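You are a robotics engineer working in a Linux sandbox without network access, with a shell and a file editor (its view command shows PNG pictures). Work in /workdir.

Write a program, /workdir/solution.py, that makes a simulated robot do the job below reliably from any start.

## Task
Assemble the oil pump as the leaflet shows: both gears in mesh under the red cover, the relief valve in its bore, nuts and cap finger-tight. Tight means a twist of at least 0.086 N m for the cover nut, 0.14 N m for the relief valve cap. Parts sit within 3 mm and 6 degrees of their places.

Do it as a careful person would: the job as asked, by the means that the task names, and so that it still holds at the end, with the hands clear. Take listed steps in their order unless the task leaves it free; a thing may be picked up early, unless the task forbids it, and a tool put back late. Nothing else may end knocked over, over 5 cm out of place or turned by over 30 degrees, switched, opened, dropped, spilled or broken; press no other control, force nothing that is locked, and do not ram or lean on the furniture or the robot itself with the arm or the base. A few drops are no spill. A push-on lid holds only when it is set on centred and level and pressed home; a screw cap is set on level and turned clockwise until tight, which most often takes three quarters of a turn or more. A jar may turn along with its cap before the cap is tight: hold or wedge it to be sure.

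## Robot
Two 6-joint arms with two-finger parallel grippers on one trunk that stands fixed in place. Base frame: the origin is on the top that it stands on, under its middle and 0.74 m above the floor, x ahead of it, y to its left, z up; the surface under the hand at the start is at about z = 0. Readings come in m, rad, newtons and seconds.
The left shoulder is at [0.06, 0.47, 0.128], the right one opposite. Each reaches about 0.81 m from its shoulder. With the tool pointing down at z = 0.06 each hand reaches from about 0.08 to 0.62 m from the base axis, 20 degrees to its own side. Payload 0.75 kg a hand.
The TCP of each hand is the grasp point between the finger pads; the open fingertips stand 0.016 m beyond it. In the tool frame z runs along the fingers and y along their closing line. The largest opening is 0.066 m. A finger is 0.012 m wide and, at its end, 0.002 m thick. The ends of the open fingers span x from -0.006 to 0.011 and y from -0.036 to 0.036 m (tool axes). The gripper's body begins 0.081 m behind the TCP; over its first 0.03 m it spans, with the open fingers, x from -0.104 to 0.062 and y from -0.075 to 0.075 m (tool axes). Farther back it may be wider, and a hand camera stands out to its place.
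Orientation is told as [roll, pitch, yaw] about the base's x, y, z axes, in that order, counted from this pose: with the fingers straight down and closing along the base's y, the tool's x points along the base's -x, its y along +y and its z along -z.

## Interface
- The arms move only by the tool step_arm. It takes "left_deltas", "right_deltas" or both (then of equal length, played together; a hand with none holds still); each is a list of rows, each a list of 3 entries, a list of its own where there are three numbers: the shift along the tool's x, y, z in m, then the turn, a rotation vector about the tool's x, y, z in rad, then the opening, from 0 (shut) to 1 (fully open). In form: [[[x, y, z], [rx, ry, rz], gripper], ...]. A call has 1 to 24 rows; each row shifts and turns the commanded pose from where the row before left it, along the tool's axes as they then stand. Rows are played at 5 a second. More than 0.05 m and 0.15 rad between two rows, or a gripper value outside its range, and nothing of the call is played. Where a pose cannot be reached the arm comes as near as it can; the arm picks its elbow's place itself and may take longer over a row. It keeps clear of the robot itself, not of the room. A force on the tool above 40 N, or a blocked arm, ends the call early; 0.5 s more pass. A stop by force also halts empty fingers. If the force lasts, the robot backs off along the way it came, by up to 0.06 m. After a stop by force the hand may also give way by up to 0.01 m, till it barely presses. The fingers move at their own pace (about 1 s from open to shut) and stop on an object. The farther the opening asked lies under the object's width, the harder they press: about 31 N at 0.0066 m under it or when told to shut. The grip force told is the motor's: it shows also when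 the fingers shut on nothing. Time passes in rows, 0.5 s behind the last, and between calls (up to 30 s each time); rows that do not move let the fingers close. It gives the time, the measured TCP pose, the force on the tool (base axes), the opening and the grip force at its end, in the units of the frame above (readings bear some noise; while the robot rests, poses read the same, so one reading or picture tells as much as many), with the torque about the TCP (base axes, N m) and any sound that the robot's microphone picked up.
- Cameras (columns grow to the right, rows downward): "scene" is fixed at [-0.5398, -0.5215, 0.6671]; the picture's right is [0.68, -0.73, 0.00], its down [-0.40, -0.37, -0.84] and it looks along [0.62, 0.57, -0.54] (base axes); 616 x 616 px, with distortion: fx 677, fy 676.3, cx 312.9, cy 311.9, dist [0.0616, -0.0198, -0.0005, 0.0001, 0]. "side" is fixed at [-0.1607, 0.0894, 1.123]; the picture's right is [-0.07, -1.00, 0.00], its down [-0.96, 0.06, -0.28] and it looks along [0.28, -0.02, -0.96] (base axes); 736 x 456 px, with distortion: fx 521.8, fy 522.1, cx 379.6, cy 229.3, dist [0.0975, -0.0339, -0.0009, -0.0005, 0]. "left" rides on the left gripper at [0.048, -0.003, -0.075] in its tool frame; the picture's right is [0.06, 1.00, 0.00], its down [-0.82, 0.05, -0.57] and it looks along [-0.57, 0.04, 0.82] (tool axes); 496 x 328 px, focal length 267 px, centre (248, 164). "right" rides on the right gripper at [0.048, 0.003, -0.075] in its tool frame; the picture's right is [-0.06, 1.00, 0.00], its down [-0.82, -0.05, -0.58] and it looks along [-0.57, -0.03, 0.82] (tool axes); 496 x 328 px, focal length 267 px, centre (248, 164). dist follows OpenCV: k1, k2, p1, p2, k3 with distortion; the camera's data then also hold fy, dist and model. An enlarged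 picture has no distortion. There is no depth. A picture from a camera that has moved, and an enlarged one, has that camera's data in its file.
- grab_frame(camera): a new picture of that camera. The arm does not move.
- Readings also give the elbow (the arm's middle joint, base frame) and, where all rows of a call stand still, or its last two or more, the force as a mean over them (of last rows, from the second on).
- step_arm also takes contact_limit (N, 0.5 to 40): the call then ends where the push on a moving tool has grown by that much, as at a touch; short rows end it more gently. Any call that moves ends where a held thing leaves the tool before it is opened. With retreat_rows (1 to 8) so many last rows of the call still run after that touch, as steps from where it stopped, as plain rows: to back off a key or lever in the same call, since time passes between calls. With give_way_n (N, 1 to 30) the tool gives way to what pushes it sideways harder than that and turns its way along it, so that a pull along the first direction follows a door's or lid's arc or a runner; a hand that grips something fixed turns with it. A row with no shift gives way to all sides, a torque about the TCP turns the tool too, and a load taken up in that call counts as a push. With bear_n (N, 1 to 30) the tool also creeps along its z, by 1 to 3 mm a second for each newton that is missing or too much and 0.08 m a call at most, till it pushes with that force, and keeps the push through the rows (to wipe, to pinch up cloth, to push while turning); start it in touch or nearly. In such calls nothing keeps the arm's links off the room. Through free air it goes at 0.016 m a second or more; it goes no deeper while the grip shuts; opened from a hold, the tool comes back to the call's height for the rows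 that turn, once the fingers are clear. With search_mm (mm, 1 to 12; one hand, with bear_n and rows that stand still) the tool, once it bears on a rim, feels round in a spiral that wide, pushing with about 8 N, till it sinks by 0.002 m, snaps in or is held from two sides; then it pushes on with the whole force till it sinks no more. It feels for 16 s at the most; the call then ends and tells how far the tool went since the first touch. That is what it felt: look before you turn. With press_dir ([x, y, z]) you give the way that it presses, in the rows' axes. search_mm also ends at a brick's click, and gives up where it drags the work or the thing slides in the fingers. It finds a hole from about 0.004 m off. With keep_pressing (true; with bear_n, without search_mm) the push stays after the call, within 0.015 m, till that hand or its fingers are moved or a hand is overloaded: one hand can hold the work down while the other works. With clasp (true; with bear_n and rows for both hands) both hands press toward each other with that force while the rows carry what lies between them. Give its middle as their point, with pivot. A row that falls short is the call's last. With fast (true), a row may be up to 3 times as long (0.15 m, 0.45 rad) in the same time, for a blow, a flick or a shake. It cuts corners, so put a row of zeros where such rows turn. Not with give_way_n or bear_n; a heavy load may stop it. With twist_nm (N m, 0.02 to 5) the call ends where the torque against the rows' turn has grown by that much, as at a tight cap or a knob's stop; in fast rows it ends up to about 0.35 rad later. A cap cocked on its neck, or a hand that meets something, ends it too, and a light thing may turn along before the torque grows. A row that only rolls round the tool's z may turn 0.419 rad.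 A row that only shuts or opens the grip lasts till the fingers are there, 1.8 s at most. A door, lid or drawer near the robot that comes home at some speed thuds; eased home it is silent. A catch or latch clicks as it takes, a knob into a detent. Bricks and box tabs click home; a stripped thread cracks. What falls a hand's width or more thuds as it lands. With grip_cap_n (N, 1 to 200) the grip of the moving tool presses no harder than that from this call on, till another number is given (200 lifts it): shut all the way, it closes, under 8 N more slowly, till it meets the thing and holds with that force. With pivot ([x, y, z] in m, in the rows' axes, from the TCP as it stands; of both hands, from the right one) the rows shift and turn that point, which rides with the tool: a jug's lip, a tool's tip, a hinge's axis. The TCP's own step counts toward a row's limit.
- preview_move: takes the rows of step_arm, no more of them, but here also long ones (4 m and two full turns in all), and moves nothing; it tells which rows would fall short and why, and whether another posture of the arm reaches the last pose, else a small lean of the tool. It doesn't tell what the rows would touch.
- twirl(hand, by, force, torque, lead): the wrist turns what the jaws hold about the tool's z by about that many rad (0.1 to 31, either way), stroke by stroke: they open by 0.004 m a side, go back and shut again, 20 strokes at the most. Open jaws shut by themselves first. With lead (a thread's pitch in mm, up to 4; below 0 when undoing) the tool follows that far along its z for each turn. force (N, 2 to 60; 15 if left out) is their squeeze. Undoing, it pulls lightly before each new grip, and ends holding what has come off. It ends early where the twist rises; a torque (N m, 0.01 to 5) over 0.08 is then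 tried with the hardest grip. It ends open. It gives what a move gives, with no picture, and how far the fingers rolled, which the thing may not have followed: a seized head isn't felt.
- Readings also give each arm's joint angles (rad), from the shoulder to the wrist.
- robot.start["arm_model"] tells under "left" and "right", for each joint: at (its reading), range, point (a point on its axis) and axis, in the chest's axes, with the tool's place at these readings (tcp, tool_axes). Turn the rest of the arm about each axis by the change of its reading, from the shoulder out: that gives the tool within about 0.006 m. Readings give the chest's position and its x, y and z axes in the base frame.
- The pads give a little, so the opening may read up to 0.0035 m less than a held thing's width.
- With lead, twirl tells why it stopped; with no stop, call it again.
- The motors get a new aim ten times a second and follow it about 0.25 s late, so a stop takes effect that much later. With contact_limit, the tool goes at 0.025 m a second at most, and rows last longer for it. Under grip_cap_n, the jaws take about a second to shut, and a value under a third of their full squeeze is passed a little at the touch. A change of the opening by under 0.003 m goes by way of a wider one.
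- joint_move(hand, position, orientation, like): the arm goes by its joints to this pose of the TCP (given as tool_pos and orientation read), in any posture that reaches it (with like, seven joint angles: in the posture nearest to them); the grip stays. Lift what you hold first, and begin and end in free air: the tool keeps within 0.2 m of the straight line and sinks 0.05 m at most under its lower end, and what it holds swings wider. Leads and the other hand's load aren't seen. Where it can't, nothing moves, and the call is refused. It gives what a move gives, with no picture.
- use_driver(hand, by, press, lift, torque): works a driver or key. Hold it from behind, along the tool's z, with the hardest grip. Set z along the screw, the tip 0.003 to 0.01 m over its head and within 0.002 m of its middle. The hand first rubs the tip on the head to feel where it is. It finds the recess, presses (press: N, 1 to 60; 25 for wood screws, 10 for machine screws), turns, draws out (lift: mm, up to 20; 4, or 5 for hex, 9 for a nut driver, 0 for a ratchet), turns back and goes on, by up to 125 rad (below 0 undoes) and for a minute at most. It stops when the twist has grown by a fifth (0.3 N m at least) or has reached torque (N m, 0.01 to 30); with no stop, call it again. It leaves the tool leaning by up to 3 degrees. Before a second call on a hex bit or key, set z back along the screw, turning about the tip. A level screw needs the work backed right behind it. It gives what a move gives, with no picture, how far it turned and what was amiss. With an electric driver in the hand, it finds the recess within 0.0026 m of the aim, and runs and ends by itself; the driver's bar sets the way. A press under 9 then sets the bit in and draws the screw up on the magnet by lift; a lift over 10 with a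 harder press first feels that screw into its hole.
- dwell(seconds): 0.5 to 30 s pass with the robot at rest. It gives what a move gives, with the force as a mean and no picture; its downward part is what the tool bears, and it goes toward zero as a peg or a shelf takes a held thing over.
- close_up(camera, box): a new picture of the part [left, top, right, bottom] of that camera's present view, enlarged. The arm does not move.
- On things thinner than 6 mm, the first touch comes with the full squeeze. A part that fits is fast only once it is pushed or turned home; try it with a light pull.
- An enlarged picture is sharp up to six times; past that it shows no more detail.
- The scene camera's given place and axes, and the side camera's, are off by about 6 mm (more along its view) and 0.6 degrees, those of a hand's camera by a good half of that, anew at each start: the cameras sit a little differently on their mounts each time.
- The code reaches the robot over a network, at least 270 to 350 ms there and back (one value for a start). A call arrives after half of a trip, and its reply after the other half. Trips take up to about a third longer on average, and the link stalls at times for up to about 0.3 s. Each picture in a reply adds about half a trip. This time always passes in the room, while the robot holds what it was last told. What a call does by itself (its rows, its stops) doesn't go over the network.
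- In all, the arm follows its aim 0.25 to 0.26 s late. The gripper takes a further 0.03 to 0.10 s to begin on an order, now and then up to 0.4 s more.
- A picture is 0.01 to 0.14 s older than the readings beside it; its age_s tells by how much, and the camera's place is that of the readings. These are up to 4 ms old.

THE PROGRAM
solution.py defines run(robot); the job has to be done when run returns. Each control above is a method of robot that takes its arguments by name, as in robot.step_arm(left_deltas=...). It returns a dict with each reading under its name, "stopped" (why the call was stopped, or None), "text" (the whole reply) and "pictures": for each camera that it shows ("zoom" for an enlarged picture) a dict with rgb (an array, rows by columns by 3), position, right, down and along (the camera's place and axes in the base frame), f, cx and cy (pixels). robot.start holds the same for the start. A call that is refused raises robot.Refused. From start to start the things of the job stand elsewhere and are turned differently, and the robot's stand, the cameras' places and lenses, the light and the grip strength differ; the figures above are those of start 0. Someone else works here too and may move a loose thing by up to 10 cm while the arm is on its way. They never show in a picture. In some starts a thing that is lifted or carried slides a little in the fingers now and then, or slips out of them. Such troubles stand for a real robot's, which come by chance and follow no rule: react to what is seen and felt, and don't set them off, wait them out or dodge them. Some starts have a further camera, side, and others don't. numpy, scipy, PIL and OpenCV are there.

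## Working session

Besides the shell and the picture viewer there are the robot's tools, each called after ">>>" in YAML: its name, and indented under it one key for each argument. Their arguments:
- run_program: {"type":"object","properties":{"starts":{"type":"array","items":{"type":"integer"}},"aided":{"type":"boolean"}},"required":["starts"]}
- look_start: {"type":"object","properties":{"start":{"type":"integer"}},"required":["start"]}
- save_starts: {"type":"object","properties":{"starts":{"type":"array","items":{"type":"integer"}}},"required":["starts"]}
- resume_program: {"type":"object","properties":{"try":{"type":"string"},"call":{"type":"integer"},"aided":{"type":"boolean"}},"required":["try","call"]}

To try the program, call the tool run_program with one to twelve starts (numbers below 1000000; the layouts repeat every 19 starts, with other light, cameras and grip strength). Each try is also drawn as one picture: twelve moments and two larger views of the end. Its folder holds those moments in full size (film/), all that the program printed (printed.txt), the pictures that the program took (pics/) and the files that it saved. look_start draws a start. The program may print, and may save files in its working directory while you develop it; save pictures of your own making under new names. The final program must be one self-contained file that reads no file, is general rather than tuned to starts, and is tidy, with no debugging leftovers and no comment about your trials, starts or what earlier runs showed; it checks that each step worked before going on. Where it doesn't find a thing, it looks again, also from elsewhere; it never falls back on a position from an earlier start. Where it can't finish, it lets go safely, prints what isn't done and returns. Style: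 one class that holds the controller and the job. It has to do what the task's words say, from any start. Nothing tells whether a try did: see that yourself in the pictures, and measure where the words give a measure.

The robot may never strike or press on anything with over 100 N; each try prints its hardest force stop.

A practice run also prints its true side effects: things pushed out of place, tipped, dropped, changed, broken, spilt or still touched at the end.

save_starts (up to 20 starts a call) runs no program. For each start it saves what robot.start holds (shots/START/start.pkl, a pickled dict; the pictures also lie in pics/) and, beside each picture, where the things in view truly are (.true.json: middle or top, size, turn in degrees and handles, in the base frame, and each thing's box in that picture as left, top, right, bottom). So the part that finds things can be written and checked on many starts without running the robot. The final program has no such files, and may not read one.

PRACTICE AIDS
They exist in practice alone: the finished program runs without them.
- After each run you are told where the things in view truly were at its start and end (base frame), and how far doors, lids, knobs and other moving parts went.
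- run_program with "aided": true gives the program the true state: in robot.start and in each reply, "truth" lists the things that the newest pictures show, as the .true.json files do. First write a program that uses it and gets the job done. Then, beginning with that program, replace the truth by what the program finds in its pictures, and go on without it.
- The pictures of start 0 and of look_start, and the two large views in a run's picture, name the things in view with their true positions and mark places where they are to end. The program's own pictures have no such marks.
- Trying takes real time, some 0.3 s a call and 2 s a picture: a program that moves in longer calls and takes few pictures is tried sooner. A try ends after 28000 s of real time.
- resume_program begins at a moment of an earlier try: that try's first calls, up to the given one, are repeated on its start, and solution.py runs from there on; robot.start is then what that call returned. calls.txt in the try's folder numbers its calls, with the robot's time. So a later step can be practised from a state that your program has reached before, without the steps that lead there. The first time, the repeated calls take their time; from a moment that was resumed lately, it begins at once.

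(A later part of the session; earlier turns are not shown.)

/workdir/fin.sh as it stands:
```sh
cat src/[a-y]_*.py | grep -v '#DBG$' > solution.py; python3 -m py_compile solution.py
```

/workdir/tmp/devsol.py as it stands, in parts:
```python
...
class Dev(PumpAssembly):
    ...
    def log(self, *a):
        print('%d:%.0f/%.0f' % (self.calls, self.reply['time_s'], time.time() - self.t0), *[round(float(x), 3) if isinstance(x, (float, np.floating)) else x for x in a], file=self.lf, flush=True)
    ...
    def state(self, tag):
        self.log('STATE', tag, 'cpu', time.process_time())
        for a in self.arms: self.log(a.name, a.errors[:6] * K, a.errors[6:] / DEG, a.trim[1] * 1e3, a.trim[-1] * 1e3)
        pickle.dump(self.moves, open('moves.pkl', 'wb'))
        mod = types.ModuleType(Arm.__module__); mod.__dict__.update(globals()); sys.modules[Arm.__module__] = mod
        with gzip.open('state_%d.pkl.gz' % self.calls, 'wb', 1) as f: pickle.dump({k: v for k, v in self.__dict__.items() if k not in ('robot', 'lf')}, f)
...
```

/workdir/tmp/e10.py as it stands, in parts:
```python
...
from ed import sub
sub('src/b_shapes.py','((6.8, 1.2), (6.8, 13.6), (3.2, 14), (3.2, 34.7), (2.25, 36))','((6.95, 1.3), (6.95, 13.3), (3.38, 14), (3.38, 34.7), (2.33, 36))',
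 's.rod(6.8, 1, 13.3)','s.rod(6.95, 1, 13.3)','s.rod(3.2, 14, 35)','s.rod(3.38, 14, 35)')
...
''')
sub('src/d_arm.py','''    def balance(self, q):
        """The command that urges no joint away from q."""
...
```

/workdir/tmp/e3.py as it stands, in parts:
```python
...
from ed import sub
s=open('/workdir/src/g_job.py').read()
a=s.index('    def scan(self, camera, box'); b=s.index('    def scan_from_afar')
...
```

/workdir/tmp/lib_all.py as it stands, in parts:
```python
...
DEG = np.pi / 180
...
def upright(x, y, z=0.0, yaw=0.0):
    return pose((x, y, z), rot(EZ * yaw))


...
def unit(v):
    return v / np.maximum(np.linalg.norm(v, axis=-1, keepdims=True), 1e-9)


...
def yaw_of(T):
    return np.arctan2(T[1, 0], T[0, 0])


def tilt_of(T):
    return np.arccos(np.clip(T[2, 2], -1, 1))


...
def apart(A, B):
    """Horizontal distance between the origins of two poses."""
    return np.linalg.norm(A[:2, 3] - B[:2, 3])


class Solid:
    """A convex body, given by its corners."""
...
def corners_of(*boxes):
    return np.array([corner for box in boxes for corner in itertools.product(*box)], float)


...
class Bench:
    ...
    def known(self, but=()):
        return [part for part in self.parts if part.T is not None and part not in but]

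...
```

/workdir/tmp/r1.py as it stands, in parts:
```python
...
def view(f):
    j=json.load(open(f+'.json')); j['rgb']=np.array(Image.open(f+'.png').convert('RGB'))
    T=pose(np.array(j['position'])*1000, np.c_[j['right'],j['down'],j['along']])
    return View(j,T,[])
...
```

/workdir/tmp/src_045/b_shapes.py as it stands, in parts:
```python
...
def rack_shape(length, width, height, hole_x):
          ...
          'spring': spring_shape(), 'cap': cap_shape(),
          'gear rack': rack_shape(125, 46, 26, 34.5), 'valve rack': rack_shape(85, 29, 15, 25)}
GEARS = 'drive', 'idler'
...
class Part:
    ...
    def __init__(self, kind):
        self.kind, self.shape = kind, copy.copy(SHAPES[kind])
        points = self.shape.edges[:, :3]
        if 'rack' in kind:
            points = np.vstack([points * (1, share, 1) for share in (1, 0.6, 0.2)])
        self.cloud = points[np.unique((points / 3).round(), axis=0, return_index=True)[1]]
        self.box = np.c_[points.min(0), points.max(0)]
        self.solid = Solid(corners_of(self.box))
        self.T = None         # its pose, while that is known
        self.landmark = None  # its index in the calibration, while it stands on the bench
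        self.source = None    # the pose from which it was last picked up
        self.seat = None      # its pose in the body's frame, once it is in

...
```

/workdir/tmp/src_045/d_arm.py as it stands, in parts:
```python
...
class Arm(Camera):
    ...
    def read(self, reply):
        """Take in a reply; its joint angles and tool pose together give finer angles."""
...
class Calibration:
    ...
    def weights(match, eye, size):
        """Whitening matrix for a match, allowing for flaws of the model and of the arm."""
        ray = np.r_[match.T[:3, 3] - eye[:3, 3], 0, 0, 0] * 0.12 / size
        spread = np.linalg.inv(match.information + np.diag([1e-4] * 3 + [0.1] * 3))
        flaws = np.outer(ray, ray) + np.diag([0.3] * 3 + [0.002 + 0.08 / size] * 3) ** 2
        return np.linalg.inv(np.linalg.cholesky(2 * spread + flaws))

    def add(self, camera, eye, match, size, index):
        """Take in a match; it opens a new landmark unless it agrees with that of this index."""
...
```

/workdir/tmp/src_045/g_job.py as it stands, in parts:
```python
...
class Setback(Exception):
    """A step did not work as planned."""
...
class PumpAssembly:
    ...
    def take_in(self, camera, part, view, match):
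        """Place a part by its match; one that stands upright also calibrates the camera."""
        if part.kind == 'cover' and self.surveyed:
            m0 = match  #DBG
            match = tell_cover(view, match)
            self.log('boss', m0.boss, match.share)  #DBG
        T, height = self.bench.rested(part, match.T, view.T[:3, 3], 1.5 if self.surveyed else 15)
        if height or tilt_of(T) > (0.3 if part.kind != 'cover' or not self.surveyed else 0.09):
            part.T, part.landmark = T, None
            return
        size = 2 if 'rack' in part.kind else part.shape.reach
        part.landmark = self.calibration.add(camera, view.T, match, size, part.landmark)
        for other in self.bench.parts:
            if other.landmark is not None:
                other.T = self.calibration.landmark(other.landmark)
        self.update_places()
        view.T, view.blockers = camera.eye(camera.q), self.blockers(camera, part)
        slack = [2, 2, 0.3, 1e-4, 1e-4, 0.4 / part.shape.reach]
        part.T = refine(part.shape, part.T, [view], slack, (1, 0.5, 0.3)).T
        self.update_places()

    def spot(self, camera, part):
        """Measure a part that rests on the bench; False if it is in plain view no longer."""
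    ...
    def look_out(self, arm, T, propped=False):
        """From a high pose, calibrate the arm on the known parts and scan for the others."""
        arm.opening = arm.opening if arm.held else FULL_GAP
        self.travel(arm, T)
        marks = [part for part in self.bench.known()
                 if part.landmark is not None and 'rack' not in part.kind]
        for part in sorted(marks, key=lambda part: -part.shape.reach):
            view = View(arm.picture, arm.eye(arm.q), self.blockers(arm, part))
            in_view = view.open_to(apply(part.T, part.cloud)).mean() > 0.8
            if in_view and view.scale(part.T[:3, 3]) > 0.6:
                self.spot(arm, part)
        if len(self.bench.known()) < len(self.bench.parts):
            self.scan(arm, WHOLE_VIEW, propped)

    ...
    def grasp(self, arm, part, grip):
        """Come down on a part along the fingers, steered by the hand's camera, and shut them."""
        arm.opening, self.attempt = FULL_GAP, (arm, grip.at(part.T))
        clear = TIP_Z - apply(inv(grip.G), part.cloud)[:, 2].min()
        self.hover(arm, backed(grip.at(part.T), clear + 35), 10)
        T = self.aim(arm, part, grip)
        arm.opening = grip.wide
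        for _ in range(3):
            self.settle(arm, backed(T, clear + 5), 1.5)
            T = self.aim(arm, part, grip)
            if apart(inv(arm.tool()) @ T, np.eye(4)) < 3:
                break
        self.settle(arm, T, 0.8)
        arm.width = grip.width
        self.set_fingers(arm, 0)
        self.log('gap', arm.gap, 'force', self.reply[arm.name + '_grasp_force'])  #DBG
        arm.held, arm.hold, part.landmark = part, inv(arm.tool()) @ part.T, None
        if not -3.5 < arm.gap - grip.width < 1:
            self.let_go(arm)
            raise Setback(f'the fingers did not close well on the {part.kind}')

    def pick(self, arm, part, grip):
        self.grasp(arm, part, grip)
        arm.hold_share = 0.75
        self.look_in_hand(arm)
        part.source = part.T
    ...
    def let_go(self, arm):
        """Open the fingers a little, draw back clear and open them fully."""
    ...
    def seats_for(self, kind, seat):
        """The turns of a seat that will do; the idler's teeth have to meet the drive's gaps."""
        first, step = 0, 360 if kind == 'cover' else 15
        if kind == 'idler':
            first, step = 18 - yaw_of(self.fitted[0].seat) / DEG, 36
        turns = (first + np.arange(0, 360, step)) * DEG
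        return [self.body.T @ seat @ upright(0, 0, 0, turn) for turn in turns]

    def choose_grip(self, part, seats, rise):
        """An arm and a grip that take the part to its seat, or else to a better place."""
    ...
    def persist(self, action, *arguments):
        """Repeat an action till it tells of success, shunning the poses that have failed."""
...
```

```bash
cd /workdir && python3 - <<'E'
import re
def sub(f,a,b):
    s=open(f).read(); assert s.count(a)==1,(f,a,s.count(a)); open(f,'w').write(s.replace(a,b))
sub('src/b_shapes.py',"rack_shape(85, 29, 15, 25)","rack_shape(88, 31, 13, 26)")
sub('src/b_shapes.py',"""        self.solid = Solid(corners_of(self.box))
""","""        self.solid = Solid(corners_of(self.box))
        self.yardstick = 2 if 'rack' in kind else self.shape.reach  # the racks' models are rough
""")
sub('src/d_arm.py',"np.diag([0.3] * 3 + [0.002 + 0.08 / size] * 3) ** 2","np.diag(np.repeat([shift, turn], 3)) ** 2")
sub('src/d_arm.py',"""        flaws = np.outer(ray, ray) + np.diag(np.repeat""","""        shift, turn = max(0.3, 1.9 / size), 0.002 + 0.08 / size
        flaws = np.outer(ray, ray) + np.diag(np.repeat""")
sub('src/g_job.py',"""        size = 2 if 'rack' in part.kind else part.shape.reach
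        part.landmark = self.calibration.add(camera, view.T, match, size, part.landmark)
""","""        part.landmark = self.calibration.add(camera, view.T, match, part.yardstick, part.landmark)
""")
sub('src/g_job.py',"""        marks = [part for part in self.bench.known()
                 if part.landmark is not None and 'rack' not in part.kind]
        for part in sorted(marks, key=lambda part: -part.shape.reach):
""","""        marks = [part for part in self.bench.known() if part.landmark is not None]
        for part in sorted(marks, key=lambda part: -part.yardstick):
""")
sub('src/g_job.py',"""            self.let_go(arm)
            raise Setback(f'the fingers did not close well on the {part.kind}')

    def pick""","""            self.let_go(arm)
            for other in self.bench.known():
                if 'rack' in other.kind and apart(other.T, part.T) < other.shape.reach + 20:
                    self.spot(arm, other)
            raise Setback(f'the fingers did not close well on the {part.kind}')

    def pick""")
E
cat > nutpick.py <<'E'
def run(robot):
    j=Dev(robot)
    def places():
        for p in j.bench.parts: j.log('   AT', p.kind, None if p.T is None else (p.T[:3,3], round(yaw_of(p.T)/DEG), round(tilt_of(p.T)/DEG)), p.landmark)
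    try:
        j.persist(j.survey); j.state('surveyed'); places()
        rack=[p for p in j.bench.parts if p.kind=='valve rack'][0]
        part, seat, engage = min(j.steps[3:5], key=lambda s: apart(s[0].T, rack.T))
        if int(robot.start['pictures']['scene']['rgb'].astype(int).sum()) % 2 and apart(part.T, rack.T) < 45:
            shift = unit(part.T[:3,3]-rack.T[:3,3])[:2]*13
            rack.T = upright(*shift) @ rack.T; rack.landmark=None; j.log('RACK SHIFTED'); print('rack belief shifted')
        def once():
            arm, grip = j.choose_grip(part, j.seats_for(part.kind, seat), engage + 27)
            j.pick(arm, part, grip); print('picked'); return True
        j.persist(once); places()
    except Exception as e: print(repr(e)); j.log(traceback.format_exc())
    j.state('end')
E
sh mk.sh nutpick.py; python3 -c "print([434693+19*k for k in range(1,4)])"
```

```text
[434712, 434731, 434750]
```

>>> run_program:
  starts: [434693,434712,434731,434750]
  aided: true

```text
start 434693: the program ran to its end; ended at 168 s after 79 calls; force stops 0; side effects: oil nut0 is still touched; picture: runs/048_start434693/film.png
truly, at the start (base frame, m): oil pump body middle [0.203, -0.097, 0.039], turned -161.0 degrees; drive gear middle [0.279, 0.298, 0.035], turned 143.0 degrees; idler gear middle [0.203, 0.023, 0.025], turned 164.0 degrees; pump cover middle [0.04, 0.247, 0.013], turned 92.0 degrees; relief plunger middle [0.107, 0.082, 0.018], turned -33.0 degrees; relief spring middle [0.174, -0.326, 0.014], turned 67.0 degrees; cover nut middle [0.172, -0.228, 0.006], turned 131.0 degrees; cover nut middle [0.096, -0.2, 0.006], turned 173.0 degrees; relief valve cap middle [0.016, -0.151, 0.017], turned 121.0 degrees; duct tape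 middle [0.5, -0.45, 0.024], turned -78.0 degrees
truly, at the end (base frame, m): oil pump body middle [0.203, -0.097, 0.039], turned -161.0 degrees; drive gear middle [0.279, 0.298, 0.035], turned 143.0 degrees; idler gear middle [0.203, 0.023, 0.025], turned 164.0 degrees; pump cover middle [0.04, 0.247, 0.013], turned 92.0 degrees; relief plunger middle [0.107, 0.082, 0.018], turned -33.0 degrees; relief spring middle [0.174, -0.326, 0.014], turned 67.0 degrees; cover nut middle [0.172, -0.229, 0.032], turned 120.0 degrees; cover nut middle [0.096, -0.2, 0.006], turned 173.0 degrees; relief valve cap middle [0.016, -0.151, 0.017], turned 121.0 degrees; leaflet middle [0.444, -0.047, 0.133], turned -104.0 degrees; duct tape middle [0.5, -0.45, 0.024], turned -78.0 degrees
rack belief shifted
picked

start 434712: the program ran to its end; ended at 161 s after 77 calls; force stops 0; side effects: oil nut0 is still touched; picture: runs/048_start434712/film.png
truly, at the start (base frame, m): oil pump body middle [0.203, -0.097, 0.039], turned -161.0 degrees; drive gear middle [0.279, 0.298, 0.035], turned 143.0 degrees; idler gear middle [0.203, 0.023, 0.025], turned 164.0 degrees; pump cover middle [0.04, 0.247, 0.013], turned 92.0 degrees; relief plunger middle [0.107, 0.082, 0.018], turned -33.0 degrees; relief spring middle [0.174, -0.326, 0.014], turned 67.0 degrees; cover nut middle [0.172, -0.228, 0.006], turned 131.0 degrees; cover nut middle [0.096, -0.2, 0.006], turned 173.0 degrees; relief valve cap middle [0.016, -0.151, 0.017], turned 121.0 degrees; duct tape middle [0.5, -0.45, 0.024], turned -78.0 degrees; leaflet middle [0.444, -0.047, 0.133], turned -104.0 degrees
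truly, at the end (base frame, m): oil pump body middle [0.203, -0.097, 0.039], turned -161.0 degrees; drive gear middle [0.279, 0.298, 0.035], turned 143.0 degrees; idler gear middle [0.203, 0.023, 0.025], turned 164.0 degrees; pump cover middle [0.04, 0.247, 0.013], turned 92.0 degrees; relief plunger middle [0.107, 0.082, 0.018], turned -33.0 degrees; relief spring middle [0.174, -0.326, 0.014], turned 67.0 degrees; cover nut middle [0.171, -0.23, 0.03], turned 131.0 degrees; cover nut middle [0.096, -0.2, 0.006], turned 173.0 degrees; relief valve cap middle [0.016, -0.151, 0.017], turned 121.0 degrees; leaflet middle [0.444, -0.047, 0.133], turned -104.0 degrees; duct tape middle [0.5, -0.45, 0.024], turned -78.0 degrees
rack belief shifted
picked

start 434731: the program ran to its end; ended at 183 s after 84 calls; force stops 0; side effects: oil nut0 is still touched; picture: runs/048_start434731/film.png
truly, at the start (base frame, m): oil pump body middle [0.203, -0.097, 0.039], turned -161.0 degrees; drive gear middle [0.278, 0.298, 0.035], turned 143.0 degrees; idler gear middle [0.203, 0.023, 0.025], turned 164.0 degrees; pump cover middle [0.039, 0.247, 0.013], turned 92.0 degrees; relief plunger middle [0.107, 0.082, 0.018], turned -33.0 degrees; relief spring middle [0.174, -0.326, 0.014], turned 67.0 degrees; cover nut middle [0.172, -0.228, 0.006], turned 131.0 degrees; cover nut middle [0.096, -0.2, 0.006], turned 173.0 degrees; relief valve cap middle [0.016, -0.151, 0.017], turned 121.0 degrees; leaflet middle [0.444, -0.047, 0.133], turned -104.0 degrees; duct tape middle [0.5, -0.45, 0.024], turned -78.0 degrees
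truly, at the end (base frame, m): oil pump body middle [0.203, -0.097, 0.039], turned -161.0 degrees; drive gear middle [0.278, 0.298, 0.035], turned 143.0 degrees; idler gear middle [0.203, 0.023, 0.025], turned 164.0 degrees; pump cover middle [0.039, 0.247, 0.013], turned 92.0 degrees; relief plunger middle [0.107, 0.082, 0.018], turned -33.0 degrees; relief spring middle [0.174, -0.326, 0.014], turned 67.0 degrees; cover nut middle [0.174, -0.23, 0.03], turned 118.0 degrees; cover nut middle [0.096, -0.2, 0.006], turned 173.0 degrees; relief valve cap middle [0.016, -0.151, 0.017], turned 121.0 degrees; leaflet middle [0.444, -0.047, 0.133], turned -104.0 degrees; duct tape middle [0.5, -0.45, 0.024], turned -78.0 degrees
rack belief shifted
picked

start 434750: the program ran to its end; ended at 134 s after 67 calls; force stops 0; side effects: oil nut0 is still touched; picture: runs/048_start434750/film.png
truly, at the start (base frame, m): oil pump body middle [0.203, -0.097, 0.039], turned -161.0 degrees; drive gear middle [0.278, 0.298, 0.035], turned 143.0 degrees; idler gear middle [0.203, 0.023, 0.025], turned 164.0 degrees; pump cover middle [0.039, 0.247, 0.013], turned 92.0 degrees; relief plunger middle [0.107, 0.082, 0.018], turned -33.0 degrees; relief spring middle [0.174, -0.326, 0.014], turned 67.0 degrees; cover nut middle [0.172, -0.228, 0.006], turned 131.0 degrees; cover nut middle [0.096, -0.2, 0.006], turned 173.0 degrees; relief valve cap middle [0.016, -0.151, 0.017], turned 121.0 degrees; duct tape middle [0.5, -0.45, 0.024], turned -78.0 degrees; leaflet middle [0.444, -0.047, 0.133], turned -104.0 degrees
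truly, at the end (base frame, m): oil pump body middle [0.203, -0.097, 0.039], turned -161.0 degrees; drive gear middle [0.278, 0.298, 0.035], turned 143.0 degrees; idler gear middle [0.203, 0.023, 0.025], turned 164.0 degrees; pump cover middle [0.039, 0.247, 0.013], turned 92.0 degrees; relief plunger middle [0.107, 0.082, 0.018], turned -33.0 degrees; relief spring middle [0.174, -0.326, 0.014], turned 67.0 degrees; cover nut middle [0.17, -0.23, 0.029], turned 131.0 degrees; cover nut middle [0.096, -0.2, 0.006], turned 173.0 degrees; relief valve cap middle [0.016, -0.151, 0.017], turned 121.0 degrees; leaflet middle [0.444, -0.047, 0.133], turned -104.0 degrees; duct tape middle [0.5, -0.45, 0.024], turned -78.0 degrees
picked
```

```bash
cd /workdir && cp tmp/cand_046.py solution.py; for d in runs/048_*; do echo $d; grep -E "rack|nut|RACK|SETBACK|gap|^[0-9:/]+ (left|right) " $d/log.txt | grep -v "AT gear" | cut -c1-150; done
```

```text
runs/048_start434693
1:0/1     TRUE nut [ 172. -228.    0.] 131.0 0
1:0/1     TRUE nut [  96. -200.    0.] 173.0 0
8:8/9 #2 found_gear rack share 0.718 404 T [197.68 189.39   0.14] yaw 89.5 tilt 0.0 lm 1
9:8/11 #3 found_valve rack share 0.726 321 T [ 192.32 -225.43    0.04] yaw 89.6 tilt 0.0 lm 2
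10:8/13 #4 found_nut share 0.899 445 T [ 163.96 -230.13   -0.01] yaw 10.2 tilt 0.0 lm 3
11:8/16 #5 found_nut share 0.935 434 T [  88.49 -203.1    -0.02] yaw 51.9 tilt 0.0 lm 4
29:56/76 #19 look_gear rack share 0.702 392 T [208.81 187.55  -0.07] yaw 89.4 tilt 0.0 lm 1
38:81/90 #22 look_nut share 0.943 419 T [ 173.62 -228.56    0.08] yaw 9.8 tilt 0.0 lm 3
39:81/90 #23 look_nut share 0.931 378 T [  98.11 -198.63    0.07] yaw 52.8 tilt 0.0 lm 4
41:81/92 #25 look_valve rack share 0.759 299 T [ 200.94 -227.19    0.01] yaw 89.3 tilt 0.0 lm 2
45:90/97 #28 look_nut share 0.866 382 T [ 176.11 -227.74   -0.17] yaw 11.1 tilt 0.0 lm 3
47:90/98 #30 look_valve rack share 0.833 258 T [ 205.31 -225.42   -0.01] yaw 89.4 tilt 0.0 lm 2
52:109/106 left [ 1.03  0.67 -4.67  0.19 -0.24 -0.15] [ 0.34 -0.03  0.01 -1.59 -2.31 -2.12  0.    0.   -0.01  0.03 -0.03  0.  ] [ 0.63 -2.36  0.23  0.
52:109/106 right [-1.15 -1.89  0.11 -0.13  0.26  0.19] [-1.54 -0.33  0.07  3.5  -1.4   1.07  0.   -0.    0.   -0.01 -0.01  0.  ] [-0.79 -1.16  1.79  0
52:109/106    AT nut (array([ 176.82, -227.29,    0.  ]), 11, 0) 3
52:109/106    AT valve rack (array([ 205.31, -225.42,   -0.01]), 89, 0) 2
52:109/106    AT nut (array([ 101.3 , -197.86,    0.  ]), 53, 0) 4
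52:109/106 RACK SHIFTED
52:109/114 PLAN nut right 108.0 lean 12.0 direct False
55:124/121 #31 look_nut share 0.854 267 T [ 171.85 -226.77   12.71] yaw 10.3 tilt 0.7 lm None
57:126/122 #32 look_nut share 0.884 275 T [ 170.71 -226.29   12.94] yaw 9.9 tilt 2.1 lm None
59:130/124 gap 0.0 force 19.5
63:136/127 #33 look_valve rack share 0.728 287 T [ 203.53 -225.43    0.37] yaw 89.3 tilt 0.0 lm 11
63:136/127 SETBACK the fingers did not close well on the nut
63:136/127 PLAN nut right 0.0 lean 0.0 direct True
66:145/132 #34 look_nut share 0.932 311 T [ 177.93 -226.59    0.12] yaw 11.0 tilt 0.0 lm 12
66:145/132 SETBACK the nut calls for another grip
66:145/133 PLAN nut right 40.0 lean 0.0 direct False
69:154/138 #35 look_nut share 0.936 408 T [ 178.06 -226.87    0.38] yaw 10.3 tilt 0.0 lm 12
71:157/139 #36 look_nut share 0.854 403 T [ 177.88 -226.87    0.47] yaw 10.5 tilt 0.0 lm 12
76:165/143 gap 13.2 force 25.0
77:165/143     TRUE nut [ 172. -229.    0.] 120.0 2
77:165/143 hold change [-0.14 -0.42 -0.26 -1.47 -1.15 11.61] gap 13.2
77:165/143 #37 held_nut share 0.841 246 T [ 178.02 -227.29    0.73] yaw -1.1 tilt 1.9 lm None
79:167/145     TRUE nut [ 172. -229.   26.] 120.0 2
79:167/145 hold change [-0.3  -0.05  0.9  -0.26  0.15  0.68] gap 13.2
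79:167/145 #38 held_nut share 0.797 246 T [ 178.6  -227.4    25.12] yaw -1.4 tilt 2.1 lm None
79:167/145    AT nut (array([ 178.6 , -227.4 ,   25.12]), -1, 2) None
79:167/145    AT valve rack (array([ 203.34, -225.88,    0.  ]), 89, 0) 11
79:167/145    AT nut (array([ 101.46, -197.76,    0.  ]), 53, 0) 4
79:167/145 left [ 1.03  0.66 -4.67  0.19 -0.24 -0.15] [ 0.32 -0.03  0.01 -1.59 -2.31 -2.12  0.    0.   -0.01  0.03 -0.03  0.  ] [ 0.63 -2.36  0.23  0.
79:167/145 right [-0.96 -1.99  0.16 -0.14  0.21  0.18] [-1.53 -0.17  0.41  3.47 -1.4   1.08  0.   -0.02 -0.1   0.02 -0.02  0.  ] [ 0.15  2.36 -1.83  0
runs/048_start434712
1:0/1     TRUE nut [ 172. -228.    0.] 131.0 0
1:0/1     TRUE nut [  96. -200.    0.] 173.0 0
8:8/9 #2 found_gear rack share 0.706 405 T [199.63 186.63   0.  ] yaw 90.1 tilt 0.0 lm 1
9:8/11 #3 found_valve rack share 0.818 329 T [ 200.35 -225.98    0.05] yaw 90.1 tilt 0.0 lm 2
10:8/13 #4 found_nut share 0.922 424 T [  95.94 -202.48   -0.02] yaw 52.2 tilt 0.0 lm 3
22:8/64 #11 found_nut share 0.888 430 T [ 174.23 -229.23   -0.01] yaw 10.4 tilt 0.0 lm 10
28:51/79 #15 look_nut share 0.885 417 T [ 104.01 -199.43   -0.11] yaw 52.5 tilt 0.0 lm 3
35:63/87 #21 look_gear rack share 0.699 412 T [210.23 190.94  -0.17] yaw 90.0 tilt 0.0 lm 1
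43:89/100 #24 look_nut share 0.947 378 T [ 100.81 -198.57    0.16] yaw 52.6 tilt 0.0 lm 3
44:89/100 #25 look_nut share 0.938 418 T [ 176.24 -228.66    0.05] yaw 10.0 tilt 0.0 lm 10
46:89/102 #27 look_valve rack share 0.751 297 T [ 203.3  -227.7     0.09] yaw 89.6 tilt 0.0 lm 2
50:99/107 #30 look_nut share 0.907 386 T [ 175.82 -227.07   -0.11] yaw 10.9 tilt 0.0 lm 10
52:99/109 #32 look_valve rack share 0.81 247 T [ 204.89 -224.78   -0.04] yaw 89.5 tilt 0.0 lm 2
57:118/117 left [3.34 0.73 1.05 0.23 0.04 0.35] [ 0.47 -0.2   0.36 -1.68 -2.57 -2.26  0.   -0.01  0.02  0.05 -0.03  0.  ] [-0.57 -3.19  1.16 -0.01 -2.
57:118/117 right [-0.45  0.2  -2.03  0.21  0.24 -0.02] [-1.33 -0.64  0.03  3.51 -1.35  1.25  0.    0.07  0.   -0.01  0.02  0.  ] [-1.85 -0.   -1.87  0
57:118/117    AT nut (array([ 101.22, -196.52,    0.  ]), 52, 0) 3
57:118/117    AT valve rack (array([ 204.89, -224.78,   -0.04]), 89, 0) 2
57:118/117    AT nut (array([ 176.64, -226.41,    0.  ]), 10, 0) 10
57:118/117 RACK SHIFTED
57:118/126 PLAN nut right 114.0 lean 24.0 direct False
60:135/132 #33 look_nut share 0.915 283 T [ 168.22 -225.66   12.61] yaw 10.6 tilt 0.1 lm None
62:137/134 #34 look_nut share 0.893 280 T [ 169.1  -225.93   10.89] yaw 10.2 tilt 1.8 lm None
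64:141/136 gap 0.0 force 25.6
68:147/139 #35 look_valve rack share 0.777 283 T [ 202.16 -224.9     0.21] yaw 89.4 tilt 0.0 lm 11
68:147/139 SETBACK the fingers did not close well on the nut
68:147/139 PLAN nut right 0.0 lean 0.0 direct True
70:152/141 #36 look_nut share 0.949 395 T [ 176.87 -226.09    0.17] yaw 10.4 tilt 0.0 lm 12
72:154/143 #37 look_nut share 0.882 389 T [ 177.13 -226.2     0.53] yaw 10.5 tilt 0.0 lm 12
74:158/145 gap 13.0 force 32.7
75:158/145     TRUE nut [ 172. -229.    0.] 131.0 0
75:158/145 hold change [ 0.51 -0.98 -0.07 -0.01  0.15 -0.21] gap 13.0
75:158/145 #38 held_nut share 0.841 245 T [ 176.81 -227.25    0.6 ] yaw 10.7 tilt 0.2 lm None
77:160/147     TRUE nut [ 171. -231.   24.] 131.0 1
77:160/147 hold change [-0.24 -0.12  0.72  0.4   0.32  0.58] gap 13.0
77:160/147 #39 held_nut share 0.844 243 T [ 176.07 -228.58   23.59] yaw 9.9 tilt 0.9 lm None
77:160/147    AT nut (array([ 101.46, -195.97,    0.  ]), 52, 0) 3
77:160/147    AT valve rack (array([ 202.06, -224.84,    0.  ]), 89, 0) 11
77:160/147    AT nut (array([ 176.07, -228.58,   23.59]), 10, 1) None
77:160/147 left [3.35 0.73 1.03 0.24 0.05 0.35] [ 0.43 -0.25  0.42 -1.68 -2.6  -2.28  0.   -0.01  0.03  0.06 -0.03  0.  ] [-0.57 -3.19  1.16 -0.01 -2.
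77:160/147 right [-0.35  0.18 -1.93  0.2   0.18 -0.03] [-1.26 -0.39  0.35  3.45 -1.35  1.32  0.    0.04 -0.11 -0.2   0.03  0.  ] [-1.29 -1.34 -1.79 -0
runs/048_start434731
1:0/1     TRUE nut [ 172. -228.    0.] 131.0 0
1:0/1     TRUE nut [  96. -200.    0.] 173.0 0
8:9/9 #2 found_gear rack share 0.746 456 T [201.89 180.75   0.03] yaw 89.9 tilt 0.0 lm 1
9:9/11 #3 found_valve rack share 0.79 329 T [ 199.71 -234.38    0.04] yaw 89.7 tilt 0.0 lm 2
10:9/13 #4 found_nut share 0.937 441 T [  94.97 -209.95   -0.02] yaw 52.3 tilt 0.0 lm 3
20:9/57 #11 found_nut share 0.944 430 T [ 167.49 -232.82   -0.  ] yaw 10.4 tilt 0.0 lm 10
26:49/72 #15 look_nut share 0.904 417 T [ 100.06 -201.     -0.07] yaw 52.0 tilt 0.0 lm 3
32:61/79 #20 look_gear rack share 0.703 407 T [209.43 186.06  -0.11] yaw 89.6 tilt 0.0 lm 1
41:85/96 #24 look_nut share 0.844 424 T [  99.67 -199.87   -0.08] yaw 52.5 tilt 0.0 lm 3
42:85/96 #25 look_nut share 0.941 387 T [ 175.09 -229.65    0.01] yaw 10.1 tilt 0.0 lm 10
47:96/102 #29 look_nut share 0.885 417 T [ 100.95 -199.12   -0.12] yaw 52.7 tilt 0.0 lm 3
48:96/103 #30 look_nut share 0.859 370 T [ 176.29 -228.84   -0.23] yaw 11.3 tilt 0.0 lm 10
50:96/104 #32 look_valve rack share 0.78 322 T [ 205.38 -227.41   -0.03] yaw 89.5 tilt 0.0 lm 2
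55:118/113 left [-2.68  1.47  1.55  0.48  0.25 -0.36] [ 0.39 -0.11  0.22 -1.64 -2.68 -2.08  0.   -0.    0.01  0.05 -0.03  0.  ] [ 0.75 -0.39  0.42 -0.
55:118/113 right [ 2.47 -1.11  5.48  0.09 -0.23  0.05] [-1.55 -0.83  0.37  3.54 -1.57  1.04  0.    0.06  0.03  0.04 -0.02  0.  ] [ 1.71  0.11  0.16  0
55:118/113    AT nut (array([ 101.21, -198.98,    0.  ]), 52, 0) 3
55:118/113    AT valve rack (array([ 205.38, -227.41,   -0.03]), 90, 0) 2
55:118/113    AT nut (array([ 176.73, -228.52,    0.  ]), 11, 0) 10
55:118/113 RACK SHIFTED
55:118/122 PLAN nut right 108.0 lean 12.0 direct False
58:134/128 #33 look_nut share 0.924 278 T [ 170.76 -227.42   12.66] yaw 10.5 tilt 0.4 lm None
60:137/130 #34 look_nut share 0.88 275 T [ 169.88 -227.68   12.92] yaw 9.8 tilt 1.9 lm None
63:142/132 gap 0.0 force 25.9
67:148/135 #35 look_valve rack share 0.751 285 T [ 202.92 -226.36    0.23] yaw 89.6 tilt 0.0 lm 11
67:148/135 SETBACK the fingers did not close well on the nut
67:148/135 PLAN nut right 0.0 lean 0.0 direct True
70:158/140 #36 look_nut share 0.926 336 T [ 177.29 -227.76    0.06] yaw 11.0 tilt 0.0 lm 12
70:158/140 SETBACK the nut calls for another grip
70:158/142 PLAN nut right 40.0 lean 0.0 direct False
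73:168/146 #37 look_nut share 0.938 405 T [ 177.65 -227.44    0.38] yaw 10.7 tilt 0.0 lm 12
75:170/148 #38 look_nut share 0.879 398 T [ 178.34 -226.97    0.45] yaw 10.8 tilt 0.0 lm 12
81:180/152 gap 13.1 force 32.7
82:180/152     TRUE nut [ 174. -229.    0.] 118.0 0
82:180/152 hold change [-1.52 -0.26 -0.2  -0.72 -0.04 10.25] gap 13.1
82:180/152 #39 held_nut share 0.781 247 T [ 179.86 -227.21    0.66] yaw 0.5 tilt 0.7 lm None
84:182/154     TRUE nut [ 174. -230.   25.] 118.0 0
84:182/154 hold change [-0.24 -0.07  0.64  0.19  0.57  2.99] gap 13.1
84:182/154 #40 held_nut share 0.823 243 T [ 179.93 -228.54   24.42] yaw -2.5 tilt 0.7 lm None
84:182/154    AT nut (array([ 102.56, -198.21,    0.  ]), 52, 0) 3
84:182/154    AT valve rack (array([ 203.35, -225.16,    0.  ]), 90, 0) 11
84:182/154    AT nut (array([ 179.93, -228.54,   24.42]), -3, 1) None
84:182/154 left [-2.66  1.47  1.53  0.49  0.26 -0.36] [ 0.26 -0.17  0.31 -1.65 -2.71 -2.11  0.   -0.01  0.02  0.06 -0.03  0.  ] [ 0.75 -0.39  0.42 -0.
84:182/154 right [ 2.71 -1.06  5.58  0.12 -0.31  0.05] [-1.55 -0.25  0.34  3.48 -1.5   0.93  0.    0.01 -0.07 -0.07 -0.02  0.  ] [ 0.47  2.32  0.93  1
runs/048_start434750
1:0/1     TRUE nut [ 172. -228.    0.] 131.0 0
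1:0/1     TRUE nut [  96. -200.    0.] 173.0 0
8:8/9 #2 found_gear rack share 0.705 404 T [202.75 195.84   0.01] yaw 89.9 tilt 0.0 lm 1
9:8/11 #3 found_valve rack share 0.849 311 T [ 203.4  -221.85    0.1 ] yaw 89.9 tilt 0.0 lm 2
21:8/63 #10 found_nut share 0.927 449 T [ 170.92 -229.2    -0.  ] yaw 12.4 tilt 0.0 lm 9
25:8/71 #11 found_nut share 0.921 417 T [  94.8  -200.79   -0.02] yaw 51.8 tilt 0.0 lm 10
37:66/91 #20 look_gear rack share 0.787 399 T [201.11 190.61  -0.2 ] yaw 90.3 tilt 0.0 lm 1
45:92/104 #23 look_nut share 0.935 416 T [ 173.43 -226.82    0.02] yaw 11.0 tilt 0.0 lm 9
46:92/105 #24 look_nut share 0.923 375 T [  97.41 -198.5     0.  ] yaw 53.6 tilt 0.0 lm 10
48:92/106 #26 look_valve rack share 0.756 295 T [ 200.22 -225.31    0.06] yaw 90.7 tilt 0.0 lm 2
52:101/112 #29 look_nut share 0.876 378 T [ 173.76 -227.05   -0.08] yaw 12.2 tilt 0.0 lm 9
53:101/112 #30 look_valve rack share 0.806 253 T [ 202.43 -224.46    0.05] yaw 90.2 tilt 0.0 lm 2
58:119/120 left [ 3.98  1.63  0.25 -0.23  0.14 -0.02] [ 1.04 -0.55 -0.09 -1.62 -1.55 -0.4   0.   -0.03 -0.01 -0.01  0.01  0.  ] [ 1.05  0.65 -0.06  0.
58:119/120 right [ 0.03  1.73 -7.26 -0.3  -0.06 -0.1 ] [-0.64 -0.72  0.16  3.34 -1.3   1.16  0.    0.03  0.01  0.04 -0.01  0.  ] [ 0.54 -2.29 -0.37  0
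58:119/121    AT nut (array([ 173.97, -226.89,    0.  ]), 12, 0) 9
58:119/121    AT valve rack (array([ 202.43, -224.46,    0.05]), 90, 0) 2
58:119/121    AT nut (array([  97.93, -198.56,    0.  ]), 54, 0) 10
58:119/121 PLAN nut right 0.0 lean 0.0 direct True
60:125/124 #31 look_nut share 0.932 399 T [ 174.6  -226.42    0.4 ] yaw 11.4 tilt 0.0 lm 9
62:128/125 #32 look_nut share 0.89 390 T [ 174.47 -226.61    0.4 ] yaw 11.2 tilt 0.0 lm 9
64:132/127 gap 12.9 force 33.0
65:132/127     TRUE nut [ 171. -228.    0.] 131.0 0
65:132/127 hold change [ 0.13  0.42  0.14  0.19 -0.52  0.4 ] gap 12.9
65:132/127 #33 held_nut share 0.817 241 T [ 174.26 -226.23    0.25] yaw 10.9 tilt 0.6 lm None
67:134/129     TRUE nut [ 170. -230.   24.] 131.0 0
67:134/129 hold change [-0.33 -0.06  1.07 -0.07  0.34  0.35] gap 12.9
67:134/129 #34 held_nut share 0.829 240 T [ 173.2  -228.47   22.6 ] yaw 10.6 tilt 0.4 lm None
67:134/129    AT nut (array([ 173.2 , -228.47,   22.6 ]), 11, 0) None
67:134/129    AT valve rack (array([ 202.86, -224.69,    0.  ]), 91, 0) 2
67:134/129    AT nut (array([  98.68, -198.34,    0.  ]), 54, 0) 10
67:134/129 left [ 3.99  1.6   0.26 -0.24  0.14 -0.02] [ 0.98 -0.55 -0.09 -1.62 -1.55 -0.39  0.   -0.03 -0.01 -0.01  0.01  0.  ] [ 1.05  0.65 -0.06  0.
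67:134/129 right [ 0.09  1.63 -7.26 -0.27 -0.12 -0.1 ] [-0.7  -0.61  0.71  3.33 -1.39  1.05  0.    0.02 -0.13  0.06 -0.05  0.  ] [-0.52 -0.75 -0.65  1
```

```bash
cd /workdir && sh fin.sh && python3 tmp/lint.py solution.py; awk 'length>100' solution.py | wc -l; grep -nE "DBG|self\.log|self\.show|pickle|truth|open\(" solution.py; cp solution.py tmp/cand_049.py; rm -rf tmp/src_049; cp -r src tmp/src_049; diff tmp/cand_046.py solution.py; python3 -c "
L=[11,1,3,8,10,13,15,18,7,17,4,6]
out=[]
for i,l in enumerate(L):
    n=511000+i*7919
    n+= (l-n)%19
    out.append(n)
print(out,[n%19 for n in out])
"
```

```text
unused globals {'run'}
eye unused {'q'}
solve unused {'landmark'}
rested unused {'share'}
unused attrs set()
self attrs not defined {'DROOP', 'LEAST_STEP', 'CELL', 'BINS', 'LOAD_FRICTION', 'FRICTION', 'GIVE', 'JOINTS'}
0
367c367
<           'gear rack': rack_shape(125, 46, 26, 34.5), 'valve rack': rack_shape(85, 29, 15, 25)}
---
>           'gear rack': rack_shape(125, 46, 26, 34.5), 'valve rack': rack_shape(88, 31, 13, 26)}
384a385
>         self.yardstick = 2 if 'rack' in kind else self.shape.reach  # the racks' models are rough
855c856,857
<         flaws = np.outer(ray, ray) + np.diag([0.3] * 3 + [0.002 + 0.08 / size] * 3) ** 2
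---
>         shift, turn = max(0.3, 1.9 / size), 0.002 + 0.08 / size
>         flaws = np.outer(ray, ray) + np.diag(np.repeat([shift, turn], 3)) ** 2
1730,1731c1732
<         size = 2 if 'rack' in part.kind else part.shape.reach
<         part.landmark = self.calibration.add(camera, view.T, match, size, part.landmark)
---
>         part.landmark = self.calibration.add(camera, view.T, match, part.yardstick, part.landmark)
1879,1881c1880,1881
<         marks = [part for part in self.bench.known()
<                  if part.landmark is not None and 'rack' not in part.kind]
<         for part in sorted(marks, key=lambda part: -part.shape.reach):
---
>         marks = [part for part in self.bench.known() if part.landmark is not None]
>         for part in sorted(marks, key=lambda part: -part.yardstick):
1980a1981,1983
>             for other in self.bench.known():
>                 if 'rack' in other.kind and apart(other.T, part.T) < other.shape.reach + 20:
>                     self.spot(arm, other)
[511016, 518929, 526854, 534763, 542688, 550595, 558520, 566446, 574358, 582272, 590201, 598126] [11, 1, 3, 8, 10, 13, 15, 18, 7, 17, 4, 6]
```

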